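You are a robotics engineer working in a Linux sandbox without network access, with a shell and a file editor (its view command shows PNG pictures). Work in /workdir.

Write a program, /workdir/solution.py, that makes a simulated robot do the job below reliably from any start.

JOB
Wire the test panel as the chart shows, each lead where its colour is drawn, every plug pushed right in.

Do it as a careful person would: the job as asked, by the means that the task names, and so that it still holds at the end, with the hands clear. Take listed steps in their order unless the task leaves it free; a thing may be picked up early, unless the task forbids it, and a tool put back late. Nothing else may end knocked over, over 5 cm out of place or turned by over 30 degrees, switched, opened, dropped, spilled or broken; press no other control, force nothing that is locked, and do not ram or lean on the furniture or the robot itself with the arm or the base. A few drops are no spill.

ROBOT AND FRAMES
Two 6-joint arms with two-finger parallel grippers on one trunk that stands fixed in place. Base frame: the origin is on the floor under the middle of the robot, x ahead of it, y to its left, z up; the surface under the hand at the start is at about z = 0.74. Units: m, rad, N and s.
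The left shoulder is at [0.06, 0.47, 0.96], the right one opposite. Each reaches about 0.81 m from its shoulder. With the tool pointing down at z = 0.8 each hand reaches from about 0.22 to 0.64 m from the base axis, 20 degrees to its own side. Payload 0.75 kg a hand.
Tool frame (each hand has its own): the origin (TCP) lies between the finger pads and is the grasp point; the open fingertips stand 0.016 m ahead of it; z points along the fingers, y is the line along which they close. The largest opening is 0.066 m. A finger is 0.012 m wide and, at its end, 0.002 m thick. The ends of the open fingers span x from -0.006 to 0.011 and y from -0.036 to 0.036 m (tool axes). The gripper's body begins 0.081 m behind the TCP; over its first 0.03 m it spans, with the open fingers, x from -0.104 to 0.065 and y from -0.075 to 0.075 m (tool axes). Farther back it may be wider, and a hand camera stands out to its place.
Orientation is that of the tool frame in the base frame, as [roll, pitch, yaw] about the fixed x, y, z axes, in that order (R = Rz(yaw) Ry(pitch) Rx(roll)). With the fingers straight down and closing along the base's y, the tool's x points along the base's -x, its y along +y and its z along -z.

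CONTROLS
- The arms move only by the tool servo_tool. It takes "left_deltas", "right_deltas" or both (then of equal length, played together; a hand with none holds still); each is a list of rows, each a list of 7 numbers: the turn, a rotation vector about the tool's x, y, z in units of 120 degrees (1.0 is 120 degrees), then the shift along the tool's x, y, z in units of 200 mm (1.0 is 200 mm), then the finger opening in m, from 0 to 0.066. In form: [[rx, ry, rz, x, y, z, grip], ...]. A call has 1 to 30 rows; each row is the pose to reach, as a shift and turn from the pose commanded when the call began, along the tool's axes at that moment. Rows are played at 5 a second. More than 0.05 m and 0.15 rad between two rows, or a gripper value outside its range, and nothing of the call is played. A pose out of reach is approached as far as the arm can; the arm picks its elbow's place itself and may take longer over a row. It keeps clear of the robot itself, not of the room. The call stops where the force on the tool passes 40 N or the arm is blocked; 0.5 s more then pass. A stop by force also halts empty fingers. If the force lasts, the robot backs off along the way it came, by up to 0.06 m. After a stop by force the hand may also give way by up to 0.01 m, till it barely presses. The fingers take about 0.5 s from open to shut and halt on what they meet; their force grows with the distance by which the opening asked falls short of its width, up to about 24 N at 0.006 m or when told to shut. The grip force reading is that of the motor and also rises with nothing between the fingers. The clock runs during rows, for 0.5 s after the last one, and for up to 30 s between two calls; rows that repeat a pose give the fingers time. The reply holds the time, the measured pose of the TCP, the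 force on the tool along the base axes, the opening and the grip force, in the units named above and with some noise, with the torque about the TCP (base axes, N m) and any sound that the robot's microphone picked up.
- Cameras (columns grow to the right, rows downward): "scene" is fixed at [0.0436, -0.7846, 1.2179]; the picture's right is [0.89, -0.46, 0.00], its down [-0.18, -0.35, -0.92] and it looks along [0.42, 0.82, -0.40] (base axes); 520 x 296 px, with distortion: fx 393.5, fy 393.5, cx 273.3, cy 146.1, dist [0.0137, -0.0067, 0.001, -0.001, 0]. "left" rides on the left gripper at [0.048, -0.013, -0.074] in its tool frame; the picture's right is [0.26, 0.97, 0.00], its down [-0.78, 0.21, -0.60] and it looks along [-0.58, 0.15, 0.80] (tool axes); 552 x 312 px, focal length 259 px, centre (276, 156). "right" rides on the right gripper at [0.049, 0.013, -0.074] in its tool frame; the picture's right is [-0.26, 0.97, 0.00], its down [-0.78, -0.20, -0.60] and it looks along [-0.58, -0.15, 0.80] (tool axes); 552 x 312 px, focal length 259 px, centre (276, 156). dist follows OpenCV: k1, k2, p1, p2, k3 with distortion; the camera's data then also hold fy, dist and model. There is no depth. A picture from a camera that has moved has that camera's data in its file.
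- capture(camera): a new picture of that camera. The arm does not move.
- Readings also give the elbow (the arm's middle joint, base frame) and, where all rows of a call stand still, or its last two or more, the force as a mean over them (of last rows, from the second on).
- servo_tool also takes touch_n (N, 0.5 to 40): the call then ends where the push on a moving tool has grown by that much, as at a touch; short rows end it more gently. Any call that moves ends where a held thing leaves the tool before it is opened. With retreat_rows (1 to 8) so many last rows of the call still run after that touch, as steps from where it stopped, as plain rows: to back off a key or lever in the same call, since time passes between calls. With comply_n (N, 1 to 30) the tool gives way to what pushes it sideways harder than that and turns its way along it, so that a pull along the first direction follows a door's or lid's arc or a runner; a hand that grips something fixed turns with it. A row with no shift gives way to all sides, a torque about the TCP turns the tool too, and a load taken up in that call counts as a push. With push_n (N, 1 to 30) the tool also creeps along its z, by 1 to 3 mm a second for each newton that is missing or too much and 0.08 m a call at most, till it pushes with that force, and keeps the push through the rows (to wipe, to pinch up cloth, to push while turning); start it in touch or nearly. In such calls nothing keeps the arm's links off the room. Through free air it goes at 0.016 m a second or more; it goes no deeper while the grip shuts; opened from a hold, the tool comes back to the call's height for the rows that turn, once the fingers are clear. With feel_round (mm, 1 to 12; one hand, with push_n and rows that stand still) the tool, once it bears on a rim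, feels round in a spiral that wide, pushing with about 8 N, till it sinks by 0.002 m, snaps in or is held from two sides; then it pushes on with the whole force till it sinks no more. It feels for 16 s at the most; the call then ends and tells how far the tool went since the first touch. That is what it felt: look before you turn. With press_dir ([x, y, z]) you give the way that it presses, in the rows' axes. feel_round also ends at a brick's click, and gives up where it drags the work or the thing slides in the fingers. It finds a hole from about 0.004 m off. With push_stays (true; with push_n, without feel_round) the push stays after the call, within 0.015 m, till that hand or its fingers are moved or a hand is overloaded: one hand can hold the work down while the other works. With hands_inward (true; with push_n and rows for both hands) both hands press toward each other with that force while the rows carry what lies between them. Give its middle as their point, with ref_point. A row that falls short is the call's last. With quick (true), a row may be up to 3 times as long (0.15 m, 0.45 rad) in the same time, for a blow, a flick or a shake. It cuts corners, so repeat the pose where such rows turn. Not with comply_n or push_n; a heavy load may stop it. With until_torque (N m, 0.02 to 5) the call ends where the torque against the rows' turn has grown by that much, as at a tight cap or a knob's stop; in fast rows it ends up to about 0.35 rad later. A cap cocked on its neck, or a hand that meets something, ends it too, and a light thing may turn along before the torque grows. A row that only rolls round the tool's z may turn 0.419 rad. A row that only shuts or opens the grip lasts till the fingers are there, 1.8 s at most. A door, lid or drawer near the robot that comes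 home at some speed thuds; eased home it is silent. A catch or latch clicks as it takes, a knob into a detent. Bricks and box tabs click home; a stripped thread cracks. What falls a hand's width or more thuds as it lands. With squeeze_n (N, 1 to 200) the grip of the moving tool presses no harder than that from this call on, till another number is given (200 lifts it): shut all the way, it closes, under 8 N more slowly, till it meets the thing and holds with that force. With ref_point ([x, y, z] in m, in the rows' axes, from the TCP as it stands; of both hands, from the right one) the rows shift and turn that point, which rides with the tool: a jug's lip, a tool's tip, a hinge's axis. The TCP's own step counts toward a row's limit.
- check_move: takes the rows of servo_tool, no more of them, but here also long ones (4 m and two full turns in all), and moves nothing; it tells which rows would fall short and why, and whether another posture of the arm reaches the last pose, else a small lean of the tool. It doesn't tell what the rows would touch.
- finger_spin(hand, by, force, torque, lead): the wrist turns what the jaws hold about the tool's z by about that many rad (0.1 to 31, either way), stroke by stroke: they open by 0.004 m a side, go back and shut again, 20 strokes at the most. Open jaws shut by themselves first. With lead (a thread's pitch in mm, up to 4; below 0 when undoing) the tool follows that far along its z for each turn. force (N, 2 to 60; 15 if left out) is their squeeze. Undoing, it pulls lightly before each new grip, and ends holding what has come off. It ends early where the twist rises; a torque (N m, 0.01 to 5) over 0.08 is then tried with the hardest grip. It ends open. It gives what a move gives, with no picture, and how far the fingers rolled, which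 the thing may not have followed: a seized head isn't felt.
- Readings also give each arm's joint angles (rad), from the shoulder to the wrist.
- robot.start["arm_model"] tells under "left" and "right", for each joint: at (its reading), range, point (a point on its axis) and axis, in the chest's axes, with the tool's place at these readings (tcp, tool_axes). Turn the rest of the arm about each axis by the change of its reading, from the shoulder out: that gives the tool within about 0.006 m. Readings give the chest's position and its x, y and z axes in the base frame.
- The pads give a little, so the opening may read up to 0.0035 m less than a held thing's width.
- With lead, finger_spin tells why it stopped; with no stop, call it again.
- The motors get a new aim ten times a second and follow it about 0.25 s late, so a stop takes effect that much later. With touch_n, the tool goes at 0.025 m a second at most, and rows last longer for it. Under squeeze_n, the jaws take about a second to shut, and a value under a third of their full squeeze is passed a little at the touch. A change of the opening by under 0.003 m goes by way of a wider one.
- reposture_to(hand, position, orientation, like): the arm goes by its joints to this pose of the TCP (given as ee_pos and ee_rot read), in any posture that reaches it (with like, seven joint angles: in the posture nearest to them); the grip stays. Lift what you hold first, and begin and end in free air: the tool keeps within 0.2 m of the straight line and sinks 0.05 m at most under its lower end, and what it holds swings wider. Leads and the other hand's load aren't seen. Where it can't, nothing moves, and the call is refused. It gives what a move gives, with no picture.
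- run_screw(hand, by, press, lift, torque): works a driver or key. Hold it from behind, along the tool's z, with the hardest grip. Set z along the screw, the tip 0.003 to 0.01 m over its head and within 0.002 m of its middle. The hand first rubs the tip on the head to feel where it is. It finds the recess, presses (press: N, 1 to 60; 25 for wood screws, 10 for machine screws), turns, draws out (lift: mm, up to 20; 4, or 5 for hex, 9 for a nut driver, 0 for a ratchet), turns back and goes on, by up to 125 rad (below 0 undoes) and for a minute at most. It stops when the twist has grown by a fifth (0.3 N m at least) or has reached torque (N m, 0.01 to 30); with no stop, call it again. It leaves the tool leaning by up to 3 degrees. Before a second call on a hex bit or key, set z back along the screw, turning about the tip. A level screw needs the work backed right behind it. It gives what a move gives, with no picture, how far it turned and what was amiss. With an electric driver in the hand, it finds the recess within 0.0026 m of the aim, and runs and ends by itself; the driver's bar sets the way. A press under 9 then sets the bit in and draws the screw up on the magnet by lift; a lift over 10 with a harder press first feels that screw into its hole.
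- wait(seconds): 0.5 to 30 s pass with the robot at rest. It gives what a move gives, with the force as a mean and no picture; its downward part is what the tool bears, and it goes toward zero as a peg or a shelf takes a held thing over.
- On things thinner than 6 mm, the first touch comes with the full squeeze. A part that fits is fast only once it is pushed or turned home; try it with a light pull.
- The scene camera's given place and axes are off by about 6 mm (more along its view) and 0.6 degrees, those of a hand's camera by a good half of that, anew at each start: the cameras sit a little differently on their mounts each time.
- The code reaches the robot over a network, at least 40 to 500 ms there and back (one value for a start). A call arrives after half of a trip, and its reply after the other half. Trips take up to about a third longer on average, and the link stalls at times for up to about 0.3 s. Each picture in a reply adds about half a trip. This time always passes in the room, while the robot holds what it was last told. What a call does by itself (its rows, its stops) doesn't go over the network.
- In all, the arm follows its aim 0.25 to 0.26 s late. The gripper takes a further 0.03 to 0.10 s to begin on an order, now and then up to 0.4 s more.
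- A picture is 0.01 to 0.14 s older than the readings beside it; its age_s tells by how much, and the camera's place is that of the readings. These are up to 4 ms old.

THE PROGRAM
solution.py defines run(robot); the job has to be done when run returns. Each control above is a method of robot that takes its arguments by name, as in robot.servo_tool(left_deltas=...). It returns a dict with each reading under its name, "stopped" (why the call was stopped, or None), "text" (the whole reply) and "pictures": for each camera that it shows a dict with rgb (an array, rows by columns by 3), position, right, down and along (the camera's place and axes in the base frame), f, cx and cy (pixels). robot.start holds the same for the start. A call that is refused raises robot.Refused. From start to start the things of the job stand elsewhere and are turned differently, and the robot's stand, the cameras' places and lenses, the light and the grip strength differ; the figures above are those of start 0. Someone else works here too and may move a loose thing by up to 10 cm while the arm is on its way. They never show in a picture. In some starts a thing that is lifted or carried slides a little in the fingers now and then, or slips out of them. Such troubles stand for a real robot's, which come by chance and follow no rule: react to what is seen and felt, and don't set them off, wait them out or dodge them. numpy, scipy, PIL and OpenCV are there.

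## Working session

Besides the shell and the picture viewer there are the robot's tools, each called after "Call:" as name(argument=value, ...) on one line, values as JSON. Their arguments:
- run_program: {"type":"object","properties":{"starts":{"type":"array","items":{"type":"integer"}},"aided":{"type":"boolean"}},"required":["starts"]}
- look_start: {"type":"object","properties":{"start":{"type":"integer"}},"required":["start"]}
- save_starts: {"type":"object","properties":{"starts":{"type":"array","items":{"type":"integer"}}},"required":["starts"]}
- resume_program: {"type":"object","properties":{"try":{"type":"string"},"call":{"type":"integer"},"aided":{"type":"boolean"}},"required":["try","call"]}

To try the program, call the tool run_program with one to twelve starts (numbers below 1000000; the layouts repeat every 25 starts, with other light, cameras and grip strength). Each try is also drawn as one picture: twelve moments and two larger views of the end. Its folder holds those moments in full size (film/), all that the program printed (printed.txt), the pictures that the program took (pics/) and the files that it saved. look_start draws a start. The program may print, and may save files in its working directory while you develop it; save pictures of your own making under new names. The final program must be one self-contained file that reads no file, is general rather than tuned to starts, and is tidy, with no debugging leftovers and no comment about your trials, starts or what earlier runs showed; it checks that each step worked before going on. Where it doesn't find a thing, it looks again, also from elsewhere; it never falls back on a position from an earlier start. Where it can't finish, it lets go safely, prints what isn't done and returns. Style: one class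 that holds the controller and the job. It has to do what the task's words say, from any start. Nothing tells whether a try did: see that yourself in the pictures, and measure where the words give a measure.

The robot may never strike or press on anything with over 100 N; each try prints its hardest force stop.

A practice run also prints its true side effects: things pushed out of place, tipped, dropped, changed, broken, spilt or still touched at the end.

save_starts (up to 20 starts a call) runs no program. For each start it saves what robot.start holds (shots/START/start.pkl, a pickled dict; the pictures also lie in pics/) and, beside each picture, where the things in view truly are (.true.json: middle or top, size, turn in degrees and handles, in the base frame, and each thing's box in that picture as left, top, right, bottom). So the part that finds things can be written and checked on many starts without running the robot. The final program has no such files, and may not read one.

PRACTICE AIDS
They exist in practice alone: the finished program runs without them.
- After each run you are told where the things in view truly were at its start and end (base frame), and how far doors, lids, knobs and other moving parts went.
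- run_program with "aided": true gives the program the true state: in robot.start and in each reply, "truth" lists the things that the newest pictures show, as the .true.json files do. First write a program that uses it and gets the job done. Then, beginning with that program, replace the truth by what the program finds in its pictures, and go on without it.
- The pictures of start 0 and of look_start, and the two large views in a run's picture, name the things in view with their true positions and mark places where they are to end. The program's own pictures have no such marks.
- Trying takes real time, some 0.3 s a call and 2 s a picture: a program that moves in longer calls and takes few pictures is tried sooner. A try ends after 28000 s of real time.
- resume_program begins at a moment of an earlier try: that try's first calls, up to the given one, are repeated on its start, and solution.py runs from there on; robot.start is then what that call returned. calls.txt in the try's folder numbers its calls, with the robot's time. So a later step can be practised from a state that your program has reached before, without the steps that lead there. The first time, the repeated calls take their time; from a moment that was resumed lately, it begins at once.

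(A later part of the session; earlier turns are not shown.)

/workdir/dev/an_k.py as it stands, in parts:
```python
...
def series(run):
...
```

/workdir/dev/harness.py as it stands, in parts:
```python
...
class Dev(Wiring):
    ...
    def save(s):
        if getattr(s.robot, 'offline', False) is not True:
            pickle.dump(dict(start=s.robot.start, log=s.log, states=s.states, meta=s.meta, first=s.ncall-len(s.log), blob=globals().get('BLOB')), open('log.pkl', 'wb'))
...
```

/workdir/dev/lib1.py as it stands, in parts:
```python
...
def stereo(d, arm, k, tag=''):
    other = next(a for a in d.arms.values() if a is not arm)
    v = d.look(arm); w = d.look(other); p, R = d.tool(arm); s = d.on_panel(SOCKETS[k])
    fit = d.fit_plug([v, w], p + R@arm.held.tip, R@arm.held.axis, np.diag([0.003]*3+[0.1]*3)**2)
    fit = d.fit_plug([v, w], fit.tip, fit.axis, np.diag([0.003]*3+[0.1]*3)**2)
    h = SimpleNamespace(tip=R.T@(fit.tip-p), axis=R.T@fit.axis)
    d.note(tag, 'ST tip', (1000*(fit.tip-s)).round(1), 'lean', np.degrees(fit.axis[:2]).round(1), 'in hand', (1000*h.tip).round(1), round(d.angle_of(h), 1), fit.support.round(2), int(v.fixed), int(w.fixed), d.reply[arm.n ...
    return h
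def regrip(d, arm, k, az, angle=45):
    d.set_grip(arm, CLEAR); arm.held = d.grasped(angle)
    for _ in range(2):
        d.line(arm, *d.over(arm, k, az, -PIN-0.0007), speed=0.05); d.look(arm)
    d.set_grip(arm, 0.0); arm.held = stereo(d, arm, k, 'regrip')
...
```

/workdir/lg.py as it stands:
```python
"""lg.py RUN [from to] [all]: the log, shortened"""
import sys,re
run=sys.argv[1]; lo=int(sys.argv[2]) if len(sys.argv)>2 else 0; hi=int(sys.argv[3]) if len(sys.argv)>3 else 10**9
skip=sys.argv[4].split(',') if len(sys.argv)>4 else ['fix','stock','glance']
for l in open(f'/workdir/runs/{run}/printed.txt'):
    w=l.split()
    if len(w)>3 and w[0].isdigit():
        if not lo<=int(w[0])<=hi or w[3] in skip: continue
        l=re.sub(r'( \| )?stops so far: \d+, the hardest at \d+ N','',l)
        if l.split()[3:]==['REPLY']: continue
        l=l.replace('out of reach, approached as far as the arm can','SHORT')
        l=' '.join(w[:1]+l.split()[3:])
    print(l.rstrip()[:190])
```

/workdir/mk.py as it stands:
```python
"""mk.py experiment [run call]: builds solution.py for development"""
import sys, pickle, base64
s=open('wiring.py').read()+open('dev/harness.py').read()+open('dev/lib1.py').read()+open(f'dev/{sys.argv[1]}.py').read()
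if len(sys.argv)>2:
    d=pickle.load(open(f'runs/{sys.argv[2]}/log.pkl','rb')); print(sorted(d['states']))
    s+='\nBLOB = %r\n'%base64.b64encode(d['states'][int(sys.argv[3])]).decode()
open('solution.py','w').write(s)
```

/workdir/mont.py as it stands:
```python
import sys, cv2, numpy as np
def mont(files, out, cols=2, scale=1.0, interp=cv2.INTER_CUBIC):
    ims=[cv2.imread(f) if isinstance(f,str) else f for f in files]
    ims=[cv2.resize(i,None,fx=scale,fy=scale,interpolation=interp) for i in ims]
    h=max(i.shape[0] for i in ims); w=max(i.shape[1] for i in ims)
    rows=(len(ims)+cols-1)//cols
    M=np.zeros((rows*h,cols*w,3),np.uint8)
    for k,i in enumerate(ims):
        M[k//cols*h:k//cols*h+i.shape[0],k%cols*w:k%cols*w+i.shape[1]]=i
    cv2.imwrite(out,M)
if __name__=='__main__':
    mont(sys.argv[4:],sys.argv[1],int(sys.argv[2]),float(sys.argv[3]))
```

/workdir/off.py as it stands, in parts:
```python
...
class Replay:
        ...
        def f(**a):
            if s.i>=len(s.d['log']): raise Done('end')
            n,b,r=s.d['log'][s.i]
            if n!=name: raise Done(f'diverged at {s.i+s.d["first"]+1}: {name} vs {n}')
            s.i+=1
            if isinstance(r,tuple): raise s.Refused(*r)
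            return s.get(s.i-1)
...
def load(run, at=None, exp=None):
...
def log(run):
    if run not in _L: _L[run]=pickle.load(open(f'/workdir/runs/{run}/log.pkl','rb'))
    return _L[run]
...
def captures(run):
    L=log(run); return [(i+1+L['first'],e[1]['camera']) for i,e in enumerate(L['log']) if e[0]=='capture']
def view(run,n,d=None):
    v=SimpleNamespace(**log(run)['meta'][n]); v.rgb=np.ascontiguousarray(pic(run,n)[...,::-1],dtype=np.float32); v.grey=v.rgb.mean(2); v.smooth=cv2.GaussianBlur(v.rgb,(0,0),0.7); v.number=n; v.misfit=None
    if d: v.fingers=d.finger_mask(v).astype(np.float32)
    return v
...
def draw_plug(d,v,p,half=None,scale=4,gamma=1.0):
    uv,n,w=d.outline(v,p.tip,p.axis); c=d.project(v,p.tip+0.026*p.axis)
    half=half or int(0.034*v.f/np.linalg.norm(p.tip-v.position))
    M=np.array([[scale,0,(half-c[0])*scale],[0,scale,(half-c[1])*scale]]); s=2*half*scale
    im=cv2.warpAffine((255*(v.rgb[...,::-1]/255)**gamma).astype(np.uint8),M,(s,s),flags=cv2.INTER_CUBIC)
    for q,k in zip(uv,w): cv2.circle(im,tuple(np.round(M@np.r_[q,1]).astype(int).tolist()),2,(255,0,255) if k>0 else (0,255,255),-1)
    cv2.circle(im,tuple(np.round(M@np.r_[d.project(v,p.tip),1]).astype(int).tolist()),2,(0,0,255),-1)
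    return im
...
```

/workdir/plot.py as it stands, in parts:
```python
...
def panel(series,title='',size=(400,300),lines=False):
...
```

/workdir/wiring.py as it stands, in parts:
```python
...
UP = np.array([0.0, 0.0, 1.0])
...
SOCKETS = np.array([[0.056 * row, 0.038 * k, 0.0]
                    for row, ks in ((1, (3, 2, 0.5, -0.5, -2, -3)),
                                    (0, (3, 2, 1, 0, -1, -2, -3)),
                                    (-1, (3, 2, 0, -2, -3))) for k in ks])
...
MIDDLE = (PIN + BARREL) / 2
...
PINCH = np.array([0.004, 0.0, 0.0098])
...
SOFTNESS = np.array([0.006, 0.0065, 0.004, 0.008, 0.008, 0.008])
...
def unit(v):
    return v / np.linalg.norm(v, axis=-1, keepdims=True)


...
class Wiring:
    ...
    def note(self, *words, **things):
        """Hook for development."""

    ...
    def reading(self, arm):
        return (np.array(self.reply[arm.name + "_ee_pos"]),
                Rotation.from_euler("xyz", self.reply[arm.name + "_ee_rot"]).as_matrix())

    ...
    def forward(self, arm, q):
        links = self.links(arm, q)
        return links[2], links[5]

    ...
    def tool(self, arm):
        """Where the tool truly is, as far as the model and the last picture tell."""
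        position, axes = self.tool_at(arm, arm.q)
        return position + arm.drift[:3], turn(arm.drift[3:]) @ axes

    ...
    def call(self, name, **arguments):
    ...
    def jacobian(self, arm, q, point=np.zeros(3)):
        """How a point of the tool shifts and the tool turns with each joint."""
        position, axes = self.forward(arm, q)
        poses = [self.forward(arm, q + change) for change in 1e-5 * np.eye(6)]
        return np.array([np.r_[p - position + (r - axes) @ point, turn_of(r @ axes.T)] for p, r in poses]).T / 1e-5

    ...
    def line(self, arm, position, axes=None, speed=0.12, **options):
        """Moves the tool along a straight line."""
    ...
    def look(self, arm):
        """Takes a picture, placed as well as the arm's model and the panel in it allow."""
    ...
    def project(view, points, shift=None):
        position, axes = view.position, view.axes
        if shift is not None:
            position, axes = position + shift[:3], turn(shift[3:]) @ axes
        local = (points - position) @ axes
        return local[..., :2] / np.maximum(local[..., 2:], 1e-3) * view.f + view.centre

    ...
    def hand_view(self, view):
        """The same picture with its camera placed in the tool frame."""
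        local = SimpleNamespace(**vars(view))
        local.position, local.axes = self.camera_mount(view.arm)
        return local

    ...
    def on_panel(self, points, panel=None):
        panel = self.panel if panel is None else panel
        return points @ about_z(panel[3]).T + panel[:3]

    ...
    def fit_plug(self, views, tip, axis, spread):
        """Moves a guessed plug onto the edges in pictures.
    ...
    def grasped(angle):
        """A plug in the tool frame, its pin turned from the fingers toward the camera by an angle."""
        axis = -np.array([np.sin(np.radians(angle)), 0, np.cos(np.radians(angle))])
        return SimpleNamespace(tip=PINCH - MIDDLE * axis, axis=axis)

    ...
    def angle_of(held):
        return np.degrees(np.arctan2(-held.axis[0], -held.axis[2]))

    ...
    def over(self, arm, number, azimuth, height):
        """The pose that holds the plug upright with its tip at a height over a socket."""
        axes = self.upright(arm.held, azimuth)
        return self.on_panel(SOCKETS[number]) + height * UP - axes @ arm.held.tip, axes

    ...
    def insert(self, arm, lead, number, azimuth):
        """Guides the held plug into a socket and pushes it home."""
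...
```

```bash
cd /workdir && python lg.py 029_start0 0 162 | cut -c1-170
```

```text
74 ST tip [-1 0.9 40.5] lean [0.5 -0.9] in hand [16.3 0.1 32.6] 43.7 [0.47 0.45] 1 1 [0.0, 0.8, 1.9] None
74 ===== (0, 0)
76 hover [-0.2 0.3 10.3] [0.6 0.4 10.2]
78 hover [-0.9 -1.2 2.9] [-0.8 -1.7 1.7]
80 hover [-0.3 -1 2] [0.1 -1 2]
82 hover [0 -0 2.8] [0.6 0.1 2.9]
84 hover ST tip [1.7 0.3 3.1] lean [-1.4 0] in hand [15.7 -0 33.4] 42.2 [0.39 0.5] 1 1 [-0.3, -1.7, -3.9] None
87 -0.003 0 [1.8 2.9 0.7] ST tip [2.4 2.7 0.1] lean [-0.1 -0.1] in hand [15.7 -0.2 33.4] 42.3 [0.5 0.45] 1 1 [-6.7, -7.0, 6.5] None
91 out ST tip [0.5 2.1 16] lean [1.2 -0.9] in hand [16.1 0.1 32.8] 43.2 [0.45 0.43] 1 1 [4.5, 6.7, -4.6] None
91 ===== (1, 0)
93 hover [2.3 0.8 9.5] [2.9 1.1 9.1]
95 hover [1 2 5.2] [1.4 1.8 3.7]
97 hover [0.6 0.7 2.8] [1.1 0.5 2.6]
99 hover ST tip [1.2 0.5 2.5] lean [-0.4 0] in hand [16 0.1 33] 42.7 [0.43 0.52] 1 1 [2.7, 4.7, -0.2] None
102 -0.003 0 [ 1.9 1. -0.3] ST tip [1.5 0.2 -0.7] lean [3.6 1.6] in hand [16.9 -0.4 32.3] 46.6 [0.47 0.44] 1 1 [-6.6, -7.0, 6.0] None
106 out ST tip [-1 -0.3 16.1] lean [5.5 1.3] in hand [17.6 -0.2 31.3] 48.3 [0.44 0.42] 1 1 [5.4, 6.0, -5.1] None
106 ===== (-1, 0)
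108 hover [-1.2 0.8 9.3] [-0.3 0.8 8.7]
110 hover [-1 0.2 4.2] [-0.5 0.1 3.8]
112 hover ST tip [0.2 0 3.4] lean [-1.1 0.2] in hand [17.3 -0.3 31.9] 47.2 [0.41 0.47] 1 1 [0.1, 0.6, 2.4] None
115 -0.003 0 [-0.8 0.3 -2.5] ST tip [-0.3 0.1 -2.8] lean [-0.1 0] in hand [17.2 -0.4 31.9] 47.4 [0.42 0.45] 1 1 [-4.2, -6.2, 3.4] None
118 -0.007 0 [-0.7 0.3 -6.6] ST tip [0.5 0.4 -7.5] lean [-0.7 -0.1] in hand [16.8 -0.2 32.4] 46.5 [0.45 0.44] 1 1 [-6.7, -7.4, 5.1] None
121 -0.011 0 [ 1.5 0.6 -8.3] ST tip [0.3 -0.1 -8.5] lean [3.4 1.6] in hand [18.2 -0.8 30.6] 51.2 [0.49 0.39] 1 1 [-2.7, -1.8, 7.9] None
124 -0.014 3 [ 1.4 0.6 -9.9] ST tip [-0.1 -0 -10.1] lean [4.5 2] in hand [18.5 -0.7 30.2] 52.5 [0.47 0.45] 1 1 [-5.1, -6.2, 15.2] None
125 REPLY heard: snap
127 -0.016 7 [ 0.9 0.2 -15.6] ST tip [0.1 0.1 -16.3] lean [1.2 0.7] in hand [18.4 -0.3 31.1] 48.9 [0.36 0.51] 1 1 [-1.6, -1.4, 16.6] None
135 regrip ST tip [0.5 0 -14.4] lean [-0.9 1.2] in hand [24.8 -0.9 29.2] 44.4 [0.4 0.21] 1 1 [4.5, 5.1, -1.1] None
136 REPLY heard: pop
139 out ST tip [-2.9 -2 12] lean [5.1 0.5] in hand [26.6 -0.7 27.6] 49.1 [0.49 0.26] 1 1 [2.0, 1.0, 1.8] None
139 ===== (0, 1.5)
141 hover [-0.5 2.4 7.1] [0.7 2.2 7.4]
143 hover [-0.5 0.6 3] [0.1 0.8 2.8]
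145 hover [-0.6 0.7 1.5] [0.2 0.8 1.5]
147 hover [0.2 2.3 3.1] [0.5 2.5 2.9]
149 hover [0.1 2.5 3] [0.6 2.5 2.7]
151 hover ST tip [0.8 2.6 2.7] lean [-0.1 -0.7] in hand [26.6 -0.6 27.9] 49.1 [0.5 0.45] 1 1 [2.0, 4.4, -5.3] None
154 -0.003 0 [ 0.4 1.3 -0.4] ST tip [0.7 1.6 -0.8] lean [-0.6 0.2] in hand [26.5 -0.7 27.9] 48.8 [0.53 0.39] 1 1 [-3.7, -4.0, 6.8] None
158 out ST tip [-0.2 -0.1 14.2] lean [1.9 -0] in hand [27 -0.5 27.2] 51 [0.48 0.3] 1 1 [1.7, 2.3, -5.2] None
158 ===== (-2, 0)
160 hover [-1.5 0.6 9.9] [-1.1 0.7 9.8]
162 hover [-1.8 0.1 4.7] [-1.3 0.3 4.7]
```

```bash
cd /workdir && cat > t.py <<'E'
from off import *
d,G=load('029_start0'); ims=[]
s=d.on_panel(G['SOCKETS'][11])
for n in (83,86,101,111,114,117,153,168,201,214,177,180):
    v=view('029_start0',n); c=d.project(v,s); sc=6; h=28
    M=np.array([[sc,0,(h-c[0])*sc],[0,sc,(h*0.6-c[1])*sc]])
    im=cv2.warpAffine(v.rgb[...,::-1].astype(np.uint8),M,(2*h*sc,2*h*sc),flags=cv2.INTER_CUBIC)
    cv2.circle(im,(h*sc,int(h*0.6*sc)),2,(0,0,255),-1); cv2.putText(im,str(n),(4,16),0,0.55,(0,255,255),2); ims.append(im)
mont(ims,'v/a.png',4,1.0)
E
python t.py && echo ok
```

```text
ok
```

View /workdir/v/a.png

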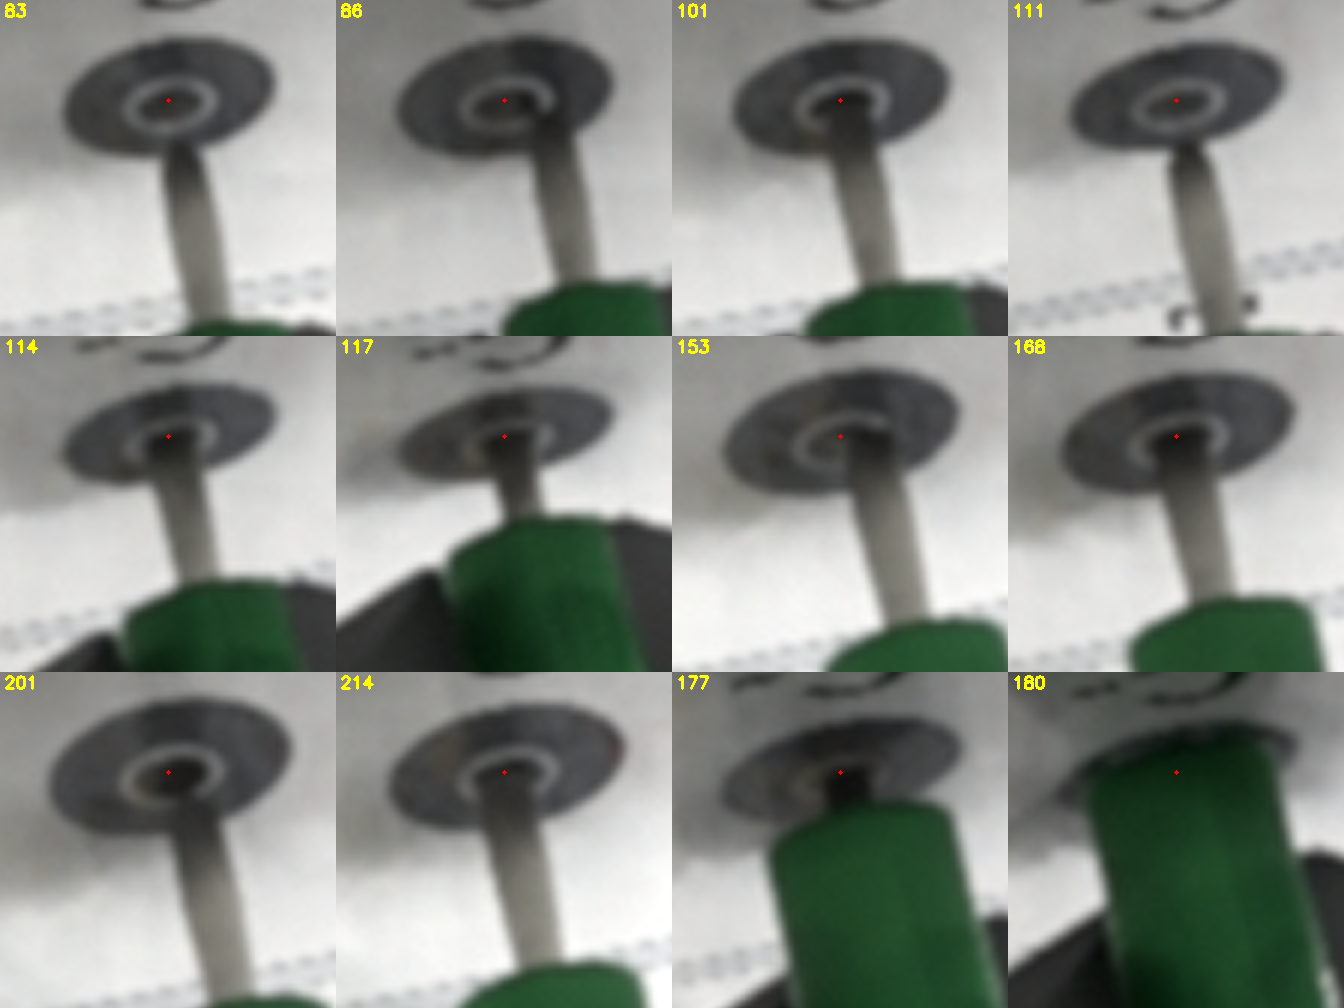

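```bash
cd /workdir && cat > t.py <<'E'
import sys; sys.path.insert(0,'dev')
from off import *; from plot import *
exec(open('dev/an_k.py').read().split("if __name__")[0])
S=[]
for r in ('026_start0','028_start0','029_start0'):
    T=series(r); 
    for i,s in enumerate(T):
        if s['heard'] and r[:3]=='026': break
        s['run']=r; s['prev']=T[i-1]['dq']
        if s['h']=='right': S.append(s)
ims=[]
for j in (0,1,2):
    ok=[s for s in S if abs(s['dq'][j])>0.0015 and s['W'][2]<5.5 and s['W'][2]>-7 and abs(s['q'][j]-S[-1]['q'][j])<0.1]
    ims.append(panel([([(s['q'][j],1e3*(s['qc']-s['q'])[j]) for s in ok if s['dq'][j]*k>0 and s['run'][:3]==r],c) for k,r,c in ((1,'028','r'),(-1,'028','b'),(1,'029','o'),(-1,'029','c'))],f'q{j} lead vs q'))
for j in (0,1,2):
    ok=[s for s in S if abs(s['dq'][j])>0.001 and s['W'][2]<5.5 and s['W'][2]>-7 and abs(s['dq'][j])<0.06]
    ims.append(panel([([(1e3*s['dq'][j],1e3*(s['qc']-s['q'])[j]) for s in ok if s['dq'][j]*k>0 and s['run'][:3]==r],c) for k,r,c in ((1,'028','r'),(-1,'028','b'),(1,'029','o'),(-1,'029','c'))],f'q{j} lead vs dq'))
save(ims)
E
python t.py && echo ok
```

```text
ok
```

View /workdir/v/a.png

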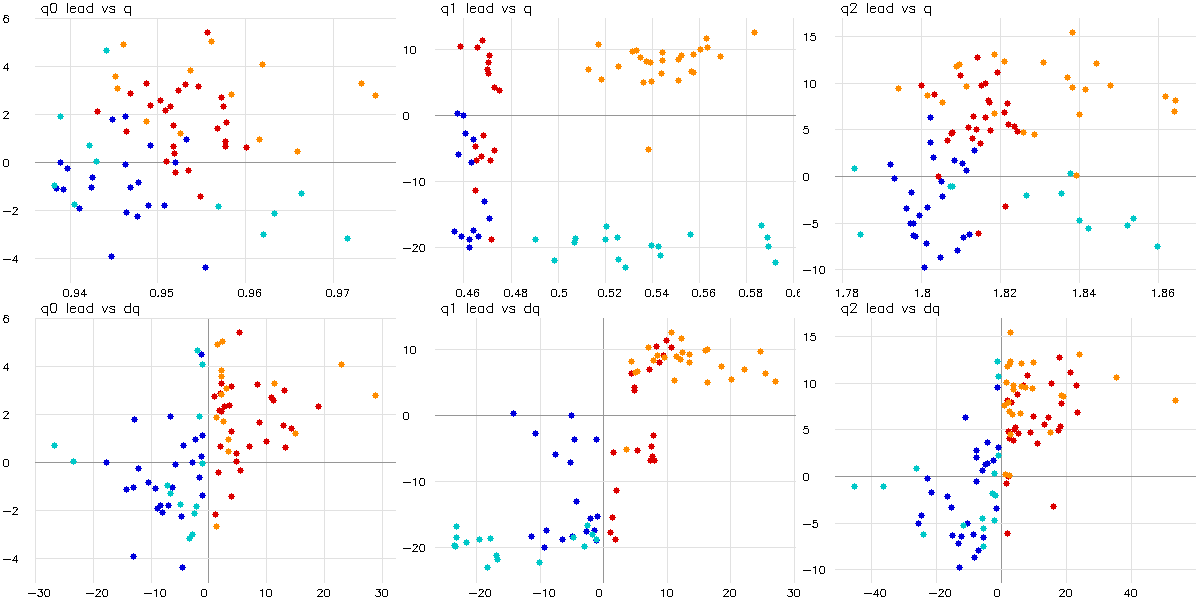

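```bash
cd /workdir && cat > t.py <<'E'
from off import *
import re
np.set_printoptions(precision=1,suppress=True,linewidth=200)
run='029_start0'; d,G=load(run); unit=G['unit']; MIDDLE=G['MIDDLE']; PINCH=G['PINCH']
caps=captures(run); s=d.on_panel(G['SOCKETS'][11]); held=None
for (n,h),(m,k) in zip(caps,caps[1:]):
    if not (h=='right' and k=='left' and m==n+1): continue
    v,w=view(run,n,d),view(run,m,d); arm=v.arm; p,R=d.tool(arm)
    st=d.fit_plug([v,w],p+R@arm.held.tip,R@arm.held.axis,np.diag([0.003]*3+[0.1]*3)**2); st=d.fit_plug([v,w],st.tip,st.axis,np.diag([0.003]*3+[0.1]*3)**2)
    H=lambda f:SimpleNamespace(tip=R.T@(f.tip-p),axis=R.T@f.axis)
    t=H(st)
    mono=d.fit_plug([v],st.tip,st.axis,np.diag([0.003]*3+[0.1]*3)**2); mono=d.fit_plug([v],mono.tip,mono.axis,np.diag([0.003]*3+[0.1]*3)**2)
    if held is None or np.linalg.norm(arm.held.tip-held.tip)>0.005: held=t
    a=held.axis; nn=np.cross(a,[0,1,0]); y=np.array([0,1,0]); mid=held.tip+MIDDLE*a
    modes=np.array([np.r_[a,0,0,0]*0.0015,np.r_[nn,0,0,0]*0.0001,np.r_[y,0,0,0]*0.0005,np.r_[nn*((mid-PINCH)@a),nn]*0.07,np.r_[0,0,0,y]*0.02])
    held=d.fit_plug([d.hand_view(v)],held.tip,a,modes.T@modes+1e-12*np.eye(6))
    print(n,'st',1e3*(st.tip-s),round(d.angle_of(t),1),'mono-st',1e3*(mono.tip-st.tip),round(d.angle_of(H(mono))-d.angle_of(t),1),'track-st',1e3*R@(held.tip-t.tip),round(d.angle_of(held)-d.angle_of(t),1),held.support.round(2)*100)
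E
python t.py
```

```text
73 st [-0.9861  0.8894 40.466 ] 43.7 mono-st [ 0.0547 -0.0294 -0.0726] 0.4 track-st [-0.0906 -0.0433  0.0073] 0.2 [50.]
83 st [1.7235 0.3218 3.1091] 42.2 mono-st [-2.8615 -0.2074  0.4893] 4.1 track-st [-2.2153 -0.1168  0.1503] 4.2 [45.]
86 st [2.4302 2.7313 0.0823] 42.3 mono-st [-0.162   0.0416  0.0513] -0.1 track-st [-0.4687  0.1641  0.1208] 0.3 [47.]
90 st [ 0.5025  2.1216 15.9812] 43.2 mono-st [-0.1926 -0.1092 -0.0876] 1.2 track-st [-0.43   -0.1369  0.0525] 0.9 [47.]
98 st [1.2291 0.4587 2.4997] 42.7 mono-st [-0.6943 -0.0286  0.0426] 1.5 track-st [-0.7564 -0.0548  0.0897] 1.5 [47.]
101 st [ 1.4575  0.2468 -0.703 ] 46.6 mono-st [-1.592  -0.0627  0.2904] 2.4 track-st [-1.5619  0.1856  0.3097] 2.0 [50.]
105 st [-1.0405 -0.2571 16.15  ] 48.3 mono-st [-0.2015 -0.0826 -0.0373] 1.6 track-st [-0.7143 -0.0382  0.1799] 1.4 [52.]
111 st [0.1681 0.0243 3.4208] 47.2 mono-st [-2.01   -0.0543  0.164 ] 3.9 track-st [-1.9441 -0.0691  0.1597] 3.8 [48.]
114 st [-0.2916  0.0513 -2.8266] 47.4 mono-st [-0.8572  0.1652  0.0692] 1.5 track-st [-1.2335  0.211   0.16  ] 1.8 [47.]
117 st [ 0.45    0.3712 -7.4929] 46.5 mono-st [ 0.8522 -0.1163 -0.1756] -0.6 track-st [-2.3598  0.011   0.2268] 3.8 [50.]
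120 st [ 0.2579 -0.1045 -8.4788] 51.2 mono-st [ 0.797   0.1922 -0.0373] -1.6 track-st [-0.2578  0.8328  0.2032] -0.8 [49.]
123 st [ -0.0539  -0.0217 -10.1286] 52.5 mono-st [-0.2025 -0.0153  0.1098] -0.1 track-st [-0.2799  0.5297  0.1716] -0.6 [44.]
126 st [  0.0581   0.1283 -16.3263] 48.9 mono-st [-2.0814 -0.513   1.4489] -4.0 track-st [-0.0902  0.0528 -0.1752] 0.8 [36.]
134 st [  0.4558   0.0485 -14.3655] 44.4 mono-st [0.8731 0.0439 0.0344] -2.0 track-st [0.3788 0.041  0.0062] -0.8 [40.]
138 st [-2.8675 -2.0215 12.0038] 49.1 mono-st [-1.1923  0.0077  0.1588] 2.8 track-st [ 2.1353  0.0993 -0.2252] -4.2 [48.]
150 st [0.7552 2.6305 2.7138] 49.1 mono-st [-2.2256 -0.0552  0.2337] 4.0 track-st [ 2.5312  0.0562 -0.0057] -5.3 [42.]
153 st [ 0.7172  1.5929 -0.7639] 48.8 mono-st [0.548  0.039  0.0323] -1.4 track-st [ 0.7666  0.053  -0.0255] -1.6 [54.]
157 st [-0.2444 -0.0949 14.2017] 51.0 mono-st [-0.9327 -0.099   0.2062] 0.9 track-st [0.8046 0.002  0.0545] -2.2 [51.]
165 st [-1.2315 -0.3332  1.6845] 49.7 mono-st [-2.9321 -0.1813  0.1679] 5.6 track-st [-0.6949 -0.0531  0.1165] 0.9 [52.]
168 st [ 0.1718  0.1594 -2.4263] 49.2 mono-st [-3.1882 -0.1226  0.3361] 5.6 track-st [-0.8929 -0.0361  0.0815] 1.6 [50.]
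171 st [ 0.2652  0.2397 -4.7628] 49.7 mono-st [-1.9025 -0.0099  0.1972] 3.3 track-st [-1.767  -0.049   0.1594] 3.2 [55.]
174 st [ 0.2238  0.1919 -8.8999] 49.5 mono-st [ 0.286  -0.0272 -0.1429] 0.4 track-st [-0.2926  0.0333  0.0491] 0.5 [51.]
177 st [  0.4281   0.1337 -11.4602] 51.6 mono-st [-0.5922 -0.0226  0.0792] 0.8 track-st [0.0547 0.0916 0.0239] -0.4 [50.]
180 st [  0.8231   0.1137 -16.3236] 48.9 mono-st [0.9668 0.0105 0.1506] -2.9 track-st [-0.5537 -0.0404  0.9883] 2.0 [40.]
188 st [  0.6311   0.0117 -16.0724] 44.0 mono-st [-1.9372  0.3149  1.4088] -3.5 track-st [-1.5802 -0.073   1.0955] 3.7 [40.]
192 st [-0.9419 -0.4405 16.8355] 47.6 mono-st [-1.669  -0.0178  0.2747] 3.4 track-st [-1.5207 -0.0501  0.1417] 3.9 [46.]
198 st [1.8504 0.3528 3.5552] 48.6 mono-st [-1.3181 -0.0036  0.1547] 2.8 track-st [-1.1867 -0.0697  0.0718] 3.0 [47.]
201 st [3.5335 1.0441 0.2369] 48.4 mono-st [-1.5451 -0.0234  0.0687] 3.1 track-st [-1.3242 -0.0712 -0.0094] 3.3 [54.]
205 st [-0.1955 -0.3827 16.1998] 48.7 mono-st [-1.5405 -0.033   0.2262] 2.1 track-st [-1.097  -0.1854 -0.0296] 2.7 [52.]
211 st [ 0.1859 -1.8276  4.4013] 48.8 mono-st [ 0.6077 -0.0381 -0.1133] -0.6 track-st [-0.763  -0.0927 -0.0393] 2.1 [46.]
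214 st [ 0.4073 -0.1418 -0.6793] 48.4 mono-st [ 0.5241 -0.0659 -0.2461] 0.3 track-st [ 0.6715 -0.0406 -0.3746] 0.8 [51.]
218 st [ 1.176   0.8868 16.6311] 47.6 mono-st [-1.353  -0.0279  0.1376] 2.1 track-st [-1.2202 -0.0934 -0.0203] 2.8 [48.]
```

```bash
cd /workdir && cat > t.py <<'E'
from off import *
run='029_start0'; d,G=load(run); ims=[]
for n in (73,83,111,150):
    v,w=view(run,n,d),view(run,n+1,d); arm=v.arm; p,R=d.tool(arm)
    st=d.fit_plug([v,w],p+R@arm.held.tip,R@arm.held.axis,np.diag([0.003]*3+[0.1]*3)**2); st=d.fit_plug([v,w],st.tip,st.axis,np.diag([0.003]*3+[0.1]*3)**2)
    im=draw_plug(d,v,st,half=75,scale=6,gamma=0.7); ims.append(im[:,270:630])
mont(ims,'v/a.png',4,1.0)
E
python t.py && echo ok
```

```text
ok
```

View /workdir/v/a.png

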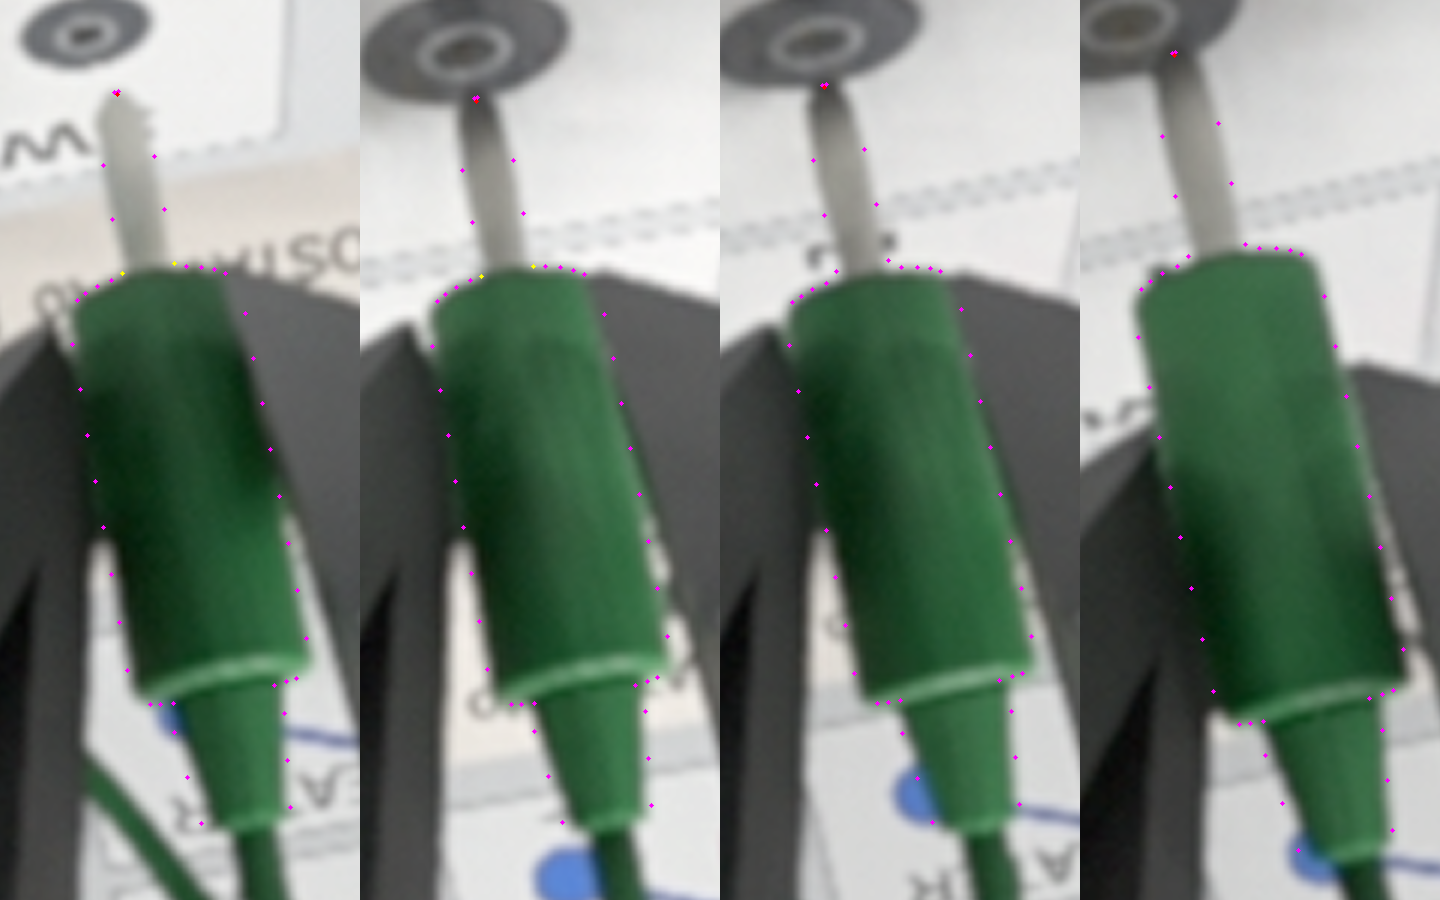

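```bash
cd /workdir && cat > t.py <<'E'
from off import *
np.set_printoptions(precision=2,suppress=True,linewidth=200)
d,G=load('028_start0'); arm=d.arms['right']
R=pickle.load(open('runs/028_start0/rec.pkl','rb'))
idx=[i for i,x in enumerate(R) if x[0]=='rand' and i>0]
b,c,q=(np.array([R[i][k] for i in idx]) for k in (2,3,4)); cp=np.array([R[i-1][3] for i in idx])
for name,X in (('step',c-cp),('step+abs',np.c_[c-cp,c-c.mean(0)])):
  print(name)
  for j in (0,2,3,4,5):
    A=np.c_[X*1e3,np.tanh((q-b)[:,j]/0.002),np.ones(len(X))]; y=1e3*(c-q)[:,j]; w=np.linalg.lstsq(A,y,rcond=None)[0]; print(j,w.round(2),'sd',np.sqrt(((y-A@w)**2).sum()/(len(y)-A.shape[1])).round(2),y.std().round(2))
e=np.array([1e3*G['turn_of'](d.forward(arm,a)[1].T@d.forward(arm,k)[1]) for a,k in zip(c,q)]); print('rot err tool axes',e.mean(0),e.std(0)); print(np.corrcoef(e.T))
print('autocorr',[np.corrcoef(e[1:,k],e[:-1,k])[0,1].round(2) for k in range(3)])
e=np.array([1e3*(d.forward(arm,k)[0]-d.forward(arm,a)[0]) for a,k in zip(c,q)]); print('pos',e.mean(0),e.std(0))
for i,x in enumerate(R):
    if x[0]=='wait': print((1e3*(R[i-1][3]-R[i-1][4])).round(1),(1e3*(x[3]-x[4])).round(1))
L=log('028_start0')['log']
print([ (r['left_ee_rot'], r['left_joint angles'][4:]) for n,a,r in L[10:18]])
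E
python t.py
```

```text
step
0 [ 0.07 -0.01  0.01 -0.   -0.01  0.01  0.92  0.62] sd 1.52 2.1
2 [ 0.02  0.05  0.18 -0.03 -0.05 -0.04  2.25  2.26] sd 3.12 6.35
3 [-0.09 -0.06  0.06  0.29  0.01  0.1  -4.92 -6.33] sd 5.24 6.45
4 [-0.1  -0.01  0.04  0.01  0.2   0.04  1.18  0.54] sd 3.12 4.53
5 [ 0.07  0.08 -0.05 -0.   -0.16  0.17 -5.17  6.92] sd 5.58 6.72
step+abs
0 [ 0.12 -0.01  0.02 -0.02 -0.02  0.03 -0.06  0.01 -0.02  0.05  0.02 -0.03  0.74  0.64] sd 1.53 2.1
2 [-0.    0.05  0.15 -0.02 -0.03 -0.08  0.03 -0.02  0.1  -0.03 -0.02  0.05  1.68  2.28] sd 3.27 6.35
3 [-0.17 -0.16  0.02  0.28  0.05  0.08  0.16  0.2   0.1  -0.06 -0.06  0.06 -4.3  -6.34] sd 5.19 6.45
4 [-0.11 -0.07 -0.01 -0.    0.19  0.08  0.01  0.13  0.08  0.02  0.04 -0.06  1.21  0.6 ] sd 3.01 4.53
5 [ 0.21  0.16 -0.01 -0.   -0.13  0.22 -0.34 -0.13 -0.1   0.04  0.01 -0.15 -4.46  6.88] sd 5.48 6.72
rot err tool axes [ 1.4075  5.2642 -1.4046] [9.5465 9.4559 7.5796]
[[ 1.      0.8991 -0.8715]
 [ 0.8991  1.     -0.836 ]
 [-0.8715 -0.836   1.    ]]
autocorr [np.float64(-0.39), np.float64(-0.36), np.float64(-0.25)]
pos [-0.0701  0.0681 -2.0417] [1.5875 2.6189 5.8524]
[ -1.9   5.4   8.7 -13.3   7.8   9. ] [ -1.7   4.8   9.2 -16.7   6.2  12. ]
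[ 3.3  2.3 -7.9 -3.2 -0.9  4.7] [ 2.9  2.4 -7.6 -3.6  0.   4.2]
[  2.4 -20.    9.8  -3.6  -1.4  -2. ] [  2.1 -18.9   8.1  -2.6  -0.5  -0.4]
[-1.  -5.6 -5.1 -6.1 -4.6  7.1] [-1.1 -5.7 -3.4 -6.3 -4.8  6.6]
[ -1.  -17.8   0.6 -15.5  -6.7  17.6] [  0.2 -15.6  -0.8 -12.5  -3.   15.5]
[([2.972, 0.83, 1.595], [1.408, 0.387, -1.915]), ([2.972, 0.83, 1.595], [1.408, 0.387, -1.915]), ([2.972, 0.83, 1.595], [1.408, 0.386, -1.915]), ([2.972, 0.83, 1.595], [1.408, 0.386, -1.915]), ([2.972, 0.83, 1.595], [1.408, 0.386, -1.915]), ([2.972, 0.83, 1.595], [1.408, 0.386, -1.915]), ([2.972, 0.83, 1.595], [1.408, 0.386, -1.915]), ([2.972, 0.83, 1.597], [1.408, 0.386, -1.915])]
```

```bash
cd /workdir && cat > t.py <<'E'
from off import *
import sys
run='029_start0'; d,G=load(run); unit=G['unit']; MIDDLE=G['MIDDLE']; PINCH=G['PINCH']
np.set_printoptions(precision=1,suppress=True,linewidth=200)
caps=captures(run); s=d.on_panel(G['SOCKETS'][11]); data=[]
for (n,h),(m,k) in zip(caps,caps[1:]):
    if not (h=='right' and k=='left' and m==n+1): continue
    v,w=view(run,n,d),view(run,m,d); arm=v.arm; p,R=d.tool(arm)
    st=d.fit_plug([v,w],p+R@arm.held.tip,R@arm.held.axis,np.diag([0.003]*3+[0.1]*3)**2); st=d.fit_plug([v,w],st.tip,st.axis,np.diag([0.003]*3+[0.1]*3)**2)
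    data.append((n,v,R,SimpleNamespace(tip=R.T@(st.tip-p),axis=R.T@st.axis),st.tip-s,arm.held.tip))
O=G['OUTLINE']; W=O[:,4].copy()
for name,rule in (('all',lambda z:W),('no tip',lambda z:W*((O[:,0]>0)|(z>0.008))),('no pin',lambda z:W*((O[:,0]+z>0.008))),('barrel',lambda z:W*(O[:,0]>0.015))):
  for sr in (0.07,0.03):
    held=None; out=[]
    for n,v,R,t,pos,ht in data:
        if held is None or n in (134,188): held=t
        if pos[2]<-0.013: held=t; continue
        O[:,4]=rule(pos[2])
        a=held.axis; nn=np.cross(a,[0,1,0]); y=np.array([0,1,0]); mid=held.tip+MIDDLE*a
        modes=np.array([np.r_[a,0,0,0]*0.0005,np.r_[nn,0,0,0]*0.0001,np.r_[y,0,0,0]*0.0005,np.r_[nn*((mid-PINCH)@a),nn]*sr,np.r_[0,0,0,y]*0.02])
        held=d.fit_plug([d.hand_view(v)],held.tip,a,modes.T@modes+1e-12*np.eye(6))
        out.append(np.r_[1e3*R@(held.tip-t.tip),d.angle_of(held)-d.angle_of(t)])
    out=np.array(out); print(name,sr,out.mean(0),out.std(0),'\n  ',out[:,3])
E
python t.py
```

```text
all 0.07 [-0.3  0.1  0.1  0.4] [1.2 0.2 0.1 2.2] 
   [ 0.2  4.2  0.3  0.8  1.5  2.1  1.4  3.7  1.7  3.8 -0.8 -0.7 -4.1 -3.2 -1.9 -2.8  0.2  1.2  3.3  0.5 -0.6 -2.6 -2.7 -0.7  2.2  1.9  0.6  2.5]
all 0.03 [ 0.8  0.1  0.  -2. ] [1.3 0.2 0.1 2.4] 
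   [ 0.1  2.4  1.4  0.9  1.4 -1.8 -2.3 -0.3  1.1  3.2 -1.1 -1.6 -4.3 -3.9 -2.2 -4.4 -2.7 -3.2 -4.  -4.3 -7.  -3.  -3.7 -3.2 -3.3 -3.4 -3.1 -2.3]
no tip 0.07 [-0.4  0.1  0.1  0.5] [1.  0.2 0.1 1.9] 
   [ 0.2  2.5  1.9  0.9  1.5  1.1  1.3  2.8  2.4  3.7  0.4  0.4 -4.1 -2.8 -1.6 -2.3  0.8  1.4  1.1  1.7  0.3 -2.6 -2.6 -1.8  1.7  1.5  1.4  2.6]
no tip 0.03 [ 0.8  0.1  0.  -1.9] [1.1 0.3 0.1 2.1] 
   [ 0.1  1.9  1.8  1.1  1.5 -1.6 -1.9 -0.1  0.5  2.  -1.9 -2.6 -4.3 -3.9 -3.2 -5.5 -3.8 -2.9 -2.9 -2.4 -4.  -3.  -3.7 -3.2 -3.2 -3.3 -2.7 -2. ]
no pin 0.07 [-0.3  0.1  0.1  0.3] [1.1 0.2 0.1 2.1] 
   [ 0.2  2.5  1.7  0.9  1.6  0.7  1.3  2.8  2.2  3.6  0.2 -0.2 -4.1 -3.  -2.1 -3.6 -0.5  0.7  1.4  1.6 -0.  -2.6 -2.6 -1.5  2.2  1.8  1.4  2.6]
no pin 0.03 [ 0.9  0.2  0.  -2. ] [1.2 0.3 0.1 2.1] 
   [ 0.1  1.9  1.8  1.   1.4 -1.6 -2.  -0.1  0.4  1.8 -2.6 -3.6 -4.3 -3.9 -3.2 -5.6 -3.8 -3.  -3.  -2.5 -4.4 -3.  -3.7 -3.4 -3.5 -3.5 -2.9 -2.2]
barrel 0.07 [-0.2  0.2  0.1  0.1] [1.  0.3 0.1 1.8] 
   [ 0.1  2.5  1.2  1.2  0.9  0.   1.6  3.4  2.5  3.8  0.1 -0.2 -2.6 -1.9 -1.1 -2.7  0.5  1.4  1.1  1.7  0.2 -2.2 -2.6 -1.7 -0.8 -1.6 -0.7 -0.9]
barrel 0.03 [ 0.9  0.4  0.  -2.3] [1.  0.4 0.1 1.9] 
   [ 0.   1.8  1.5  0.7  1.  -2.2 -3.3 -1.6 -1.3  0.1 -3.5 -3.9 -4.3 -3.9 -3.4 -5.3 -3.6 -2.8 -2.8 -2.1 -3.8 -3.2 -3.8 -3.3 -3.2 -3.3 -2.6 -1.9]
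```

```bash
cd /workdir && cat >> dev/lib1.py <<'E'
def est(d, arm, k, s=0.0):
    p, R = d.tool(arm); return (1000*(p+R@(arm.held.tip+s*arm.held.axis)-d.on_panel(SOCKETS[k]))).round(1)
def feel(d, arm, share, push, radius):
    J = d.jacobian(arm, arm.q, PINCH)[:3]; way = unit(J @ (SOFTNESS*-J[2])); way = unit(share*way - (1-share)*UP)
    r = d.call('servo_tool', **{arm.name+'_deltas': [[0.0]*7]*2}, push_n=push, press_dir=[float(v) for v in arm.command[1].T@way], feel_round=radius)
    if not r['stopped']:
        up = [float(v) for v in arm.command[1].T@UP*0.02/0.2]
        r = d.call('servo_tool', **{arm.name+'_deltas': [[0.0]*3+up+[0.0]]}, touch_n=0.5)
    arm.command = d.reading(arm)
E
cat > dev/e19.py <<'E'
MUTE = ('fix', 'hold')
def experiment(d):
    arm = d.arms['right']; k = 11; az = 10
    arm.held = stereo(d, arm, k)
    for i, off in enumerate(((2, 0), (-2.5, 0), (0, 2), (0, -2.5), (1.5, 1.5), (-2, -2), (-2, 2), (1.5, -1.5), (-3, 0), (2.5, 0))):
        share = (0.5, 0.5, 0, 0)[i % 4]
        d.note('=====', off, share)
        o = np.r_[off, 0]*1e-3; n = d.snaps
        for h in (0.009, 0.004, -0.002):
            p, R = d.over(arm, k, az, h); d.line(arm, p + o, R, speed=0.03, push=None if h > 0 else 0)
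            if h > 0: d.look(arm)
        stereo(d, arm, k, 'touch')
        if est(d, arm, k)[2] > -1.5:
            t = d.reply['t']; feel(d, arm, share, 7, 3); arm.held = stereo(d, arm, k, 'felt %.0f s' % (d.reply['t']-t))
        if est(d, arm, k)[2] < -1.5 and d.snaps == n:
            for h, f in ((-0.009, 0), (-0.014, 3), (-0.016, 7), (-0.016, 11)):
                if h > 1e-3*est(d, arm, k)[2]: h = 1e-3*est(d, arm, k)[2] - 0.001
                d.line(arm, *d.over(arm, k, az, h), speed=0.02, push=f)
                held = stereo(d, arm, k, f'{h:.4f} {f}')
                if d.snaps > n: break
        if d.snaps > n and (abs(d.angle_of(held)-43) > 4 or np.linalg.norm(held.tip-d.grasped(d.angle_of(held)).tip) > 0.006): regrip(d, arm, k, az, 41)
        d.line(arm, *d.over(arm, k, az, 0.008), speed=0.03, push=-6 if d.snaps > n else 0)
        d.line(arm, *d.over(arm, k, az, 0.016), speed=0.03, push=0)
        arm.held = stereo(d, arm, k, 'out')
        if abs(d.angle_of(arm.held)-45) > 12: break
E
python mk.py e19 026_start0 72
```

```text
[72, 80, 83]
```

Call:
resume_program(try="runs/026_start0", call=72)

```text
start 0: the program ran to its end; ended at 393 s after 236 calls; force stops 0; side effects: green lead a is still touched; picture: runs/030_start0/film.png
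truly, at the start (base frame, m): red test lead middle [0.37, -0.336, 0.754]; red test plug middle [0.35, -0.24, 0.757], turned -97.0 degrees; red test plug middle [0.39, -0.24, 0.757], turned -86.0 degrees; orange test lead middle [0.45, 0.276, 0.754]; orange test plug middle [0.43, 0.18, 0.757], turned -96.0 degrees; orange test plug middle [0.47, 0.18, 0.757], turned -84.0 degrees; yellow test lead middle [0.292, -0.066, 0.754]; yellow test plug middle [0.272, 0.03, 0.757], turned -72.0 degrees; yellow test plug middle [0.312, 0.03, 0.757], turned -106.0 degrees; black test lead middle [0.53, -0.336, 0.754]; black test plug middle [0.51, -0.24, 0.757], turned -106.0 degrees; black test plug middle [0.55, -0.24, 0.757], turned -57.0 degrees; pink test lead middle [0.29, 0.276, 0.754]; pink test plug middle [0.27, 0.18, 0.757], turned -116.0 degrees; pink test plug middle [0.31, 0.18, 0.757], turned -57.0 degrees; blue test lead middle [0.53, 0.276, 0.754]
truly, at the end (base frame, m): red test lead middle [0.37, -0.336, 0.754]; red test plug middle [0.35, -0.24, 0.757], turned -114.0 degrees; red test plug middle [0.39, -0.24, 0.757], turned -76.0 degrees; yellow test lead middle [0.292, -0.066, 0.754]; yellow test plug middle [0.272, 0.03, 0.757], turned -58.0 degrees; yellow test plug middle [0.312, 0.03, 0.757], turned -104.0 degrees; black test lead middle [0.53, -0.336, 0.754]; black test plug middle [0.51, -0.24, 0.757], turned -105.0 degrees; black test plug middle [0.55, -0.24, 0.757], turned -39.0 degrees; pink test lead middle [0.29, 0.276, 0.754]; pink test plug middle [0.27, 0.18, 0.757], turned -131.0 degrees; pink test plug middle [0.31, 0.18, 0.757], turned -51.0 degrees; green test lead middle [0.46, -0.122, 0.825]; green test plug middle [0.442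, -0.103, 0.845], turned -163.0 degrees; green test plug middle [0.374, -0.196, 0.769], turned -74.0 degrees; white test lead middle [0.45, -0.336, 0.754]
3 [0.2 0.15] 1 1 [-1.0, -0.5, -5.5] None
 239   334   270 ===== (1.5, -1.5) 0
 246   340   278 touch ST tip [-0.3 -1.3 -2.1] lean [1.2 0] in hand [16 3.2 31.7] 54.1 [0.18 0.09] 1 1 [-2.3, -2.5, 2.7] None
 249   343   281 -0.0090 0 ST tip [-0.3 0.1 -8.2] lean [2.1 -0.2] in hand [16.1 3.2 32.5] 55.1 [0.2 0.11] 1 1 [-2.8, -4.7, 3.7] None
 252   345   285 -0.0140 3 ST tip [-2.9 1 -14.8] lean [7 -0.9] in hand [17.2 5.2 30.5] 59.7 [0.14 0.22] 1 1 [-3.8, -5.2, 6.6] None
 255   347   288 -0.0160 7 ST tip [-0.3 1.9 -14.4] lean [0.7 -1.2] in hand [15.9 3.7 32.9] 54.3 [0.11 0.17] 1 1 [-0.9, 0.1, 16.7] None
 258   350   291 -0.0160 11 ST tip [0.6 2.2 -15.4] lean [3.1 -1.1] in hand [16 4.8 33.1] 55.8 [0.11 0.28] 1 1 [-8.0, -9.3, 23.5] None
 262   354   297 out ST tip [0.5 -0.6 17.3] lean [0.2 -0.8] in hand [15.7 3.1 32.2] 53.2 [0.21 0.2] 1 1 [-0.1, -0.2, -4.5] None
 262   354   297 ===== (-3, 0) 0.5
 269   360   305 touch ST tip [0.2 -0.1 -2.3] lean [-4.4 0.1] in hand [14.1 2.4 34.5] 49 [0.19 0.22] 1 1 [-3.8, -5.5, 3.3] None
 272   362   309 -0.0090 0 ST tip [5 -1.4 -8.6] lean [-4.7 1.2] in hand [14.1 1.9 35.4] 49.1 [0.2 0.2] 1 1 [-4.4, -4.7, 3.0] None
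 275   364   313 -0.0140 3 ST tip [0.4 1.1 -14.7] lean [2 -0.9] in hand [16.5 5 31.6] 54.8 [0.15 0.21] 1 1 [-4.8, -7.4, 10.0] None
 278   367   316 -0.0160 7 ST tip [3.9 1.3 -13.8] lean [-2.8 0.1] in hand [14.3 3.1 33.9] 51.2 [0.15 0.23] 1 1 [-2.4, -2.5, 18.7] None
 281   369   320 -0.0160 11 ST tip [1.2 1.6 -14.5] lean [1.7 -0.5] in hand [16.2 4.6 32] 55.3 [0.11 0.19] 1 1 [-5.7, -6.2, 19.3] None
 285   373   328 out ST tip [3.9 -1 13.9] lean [-4.6 0.3] in hand [14.3 2.5 35.1] 48.8 [0.21 0.28] 1 1 [0.1, -1.1, -6.1] None
 285   373   328 ===== (2.5, 0) 0.5
 292   379   336 touch ST tip [3.5 -0.6 -2.5] lean [0.7 -0.3] in hand [14.2 2.5 34.8] 49.3 [0.23 0.11] 1 1 [1.7, 0.8, 2.4] None
 295   381   341 -0.0090 0 ST tip [0.4 0.2 -10.3] lean [1.3 0.5] in hand [14 2 35.7] 50.1 [0.21 0.15] 1 1 [1.3, 1.6, 2.5] None
 298   383   345 -0.0140 3 ST tip [-0.5 0.2 -15.7] lean [-0.6 -0.1] in hand [14.4 2.9 35.2] 48.2 [0.23 0.24] 1 1 [-4.1, -6.5, 8.4] None
 301   385   348 -0.0160 7 ST tip [1 1.1 -15.9] lean [-1.4 -0.8] in hand [13.8 3.1 36.1] 47.5 [0.19 0.29] 1 1 [-5.0, -7.7, 17.7] None
 304   388   352 -0.0160 11 ST tip [0.5 1 -16] lean [1 -0.2] in hand [14.6 2.8 35.4] 49.9 [0.2 0.34] 1 1 [-2.6, -1.8, 12.5] None
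 308   392   359 out ST tip [2.8 -1 15.4] lean [-3.8 0.6] in hand [12.6 1.2 36.7] 45.3 [0.2 0.23] 1 1 [-0.5, -1.0, -4.9] None
```

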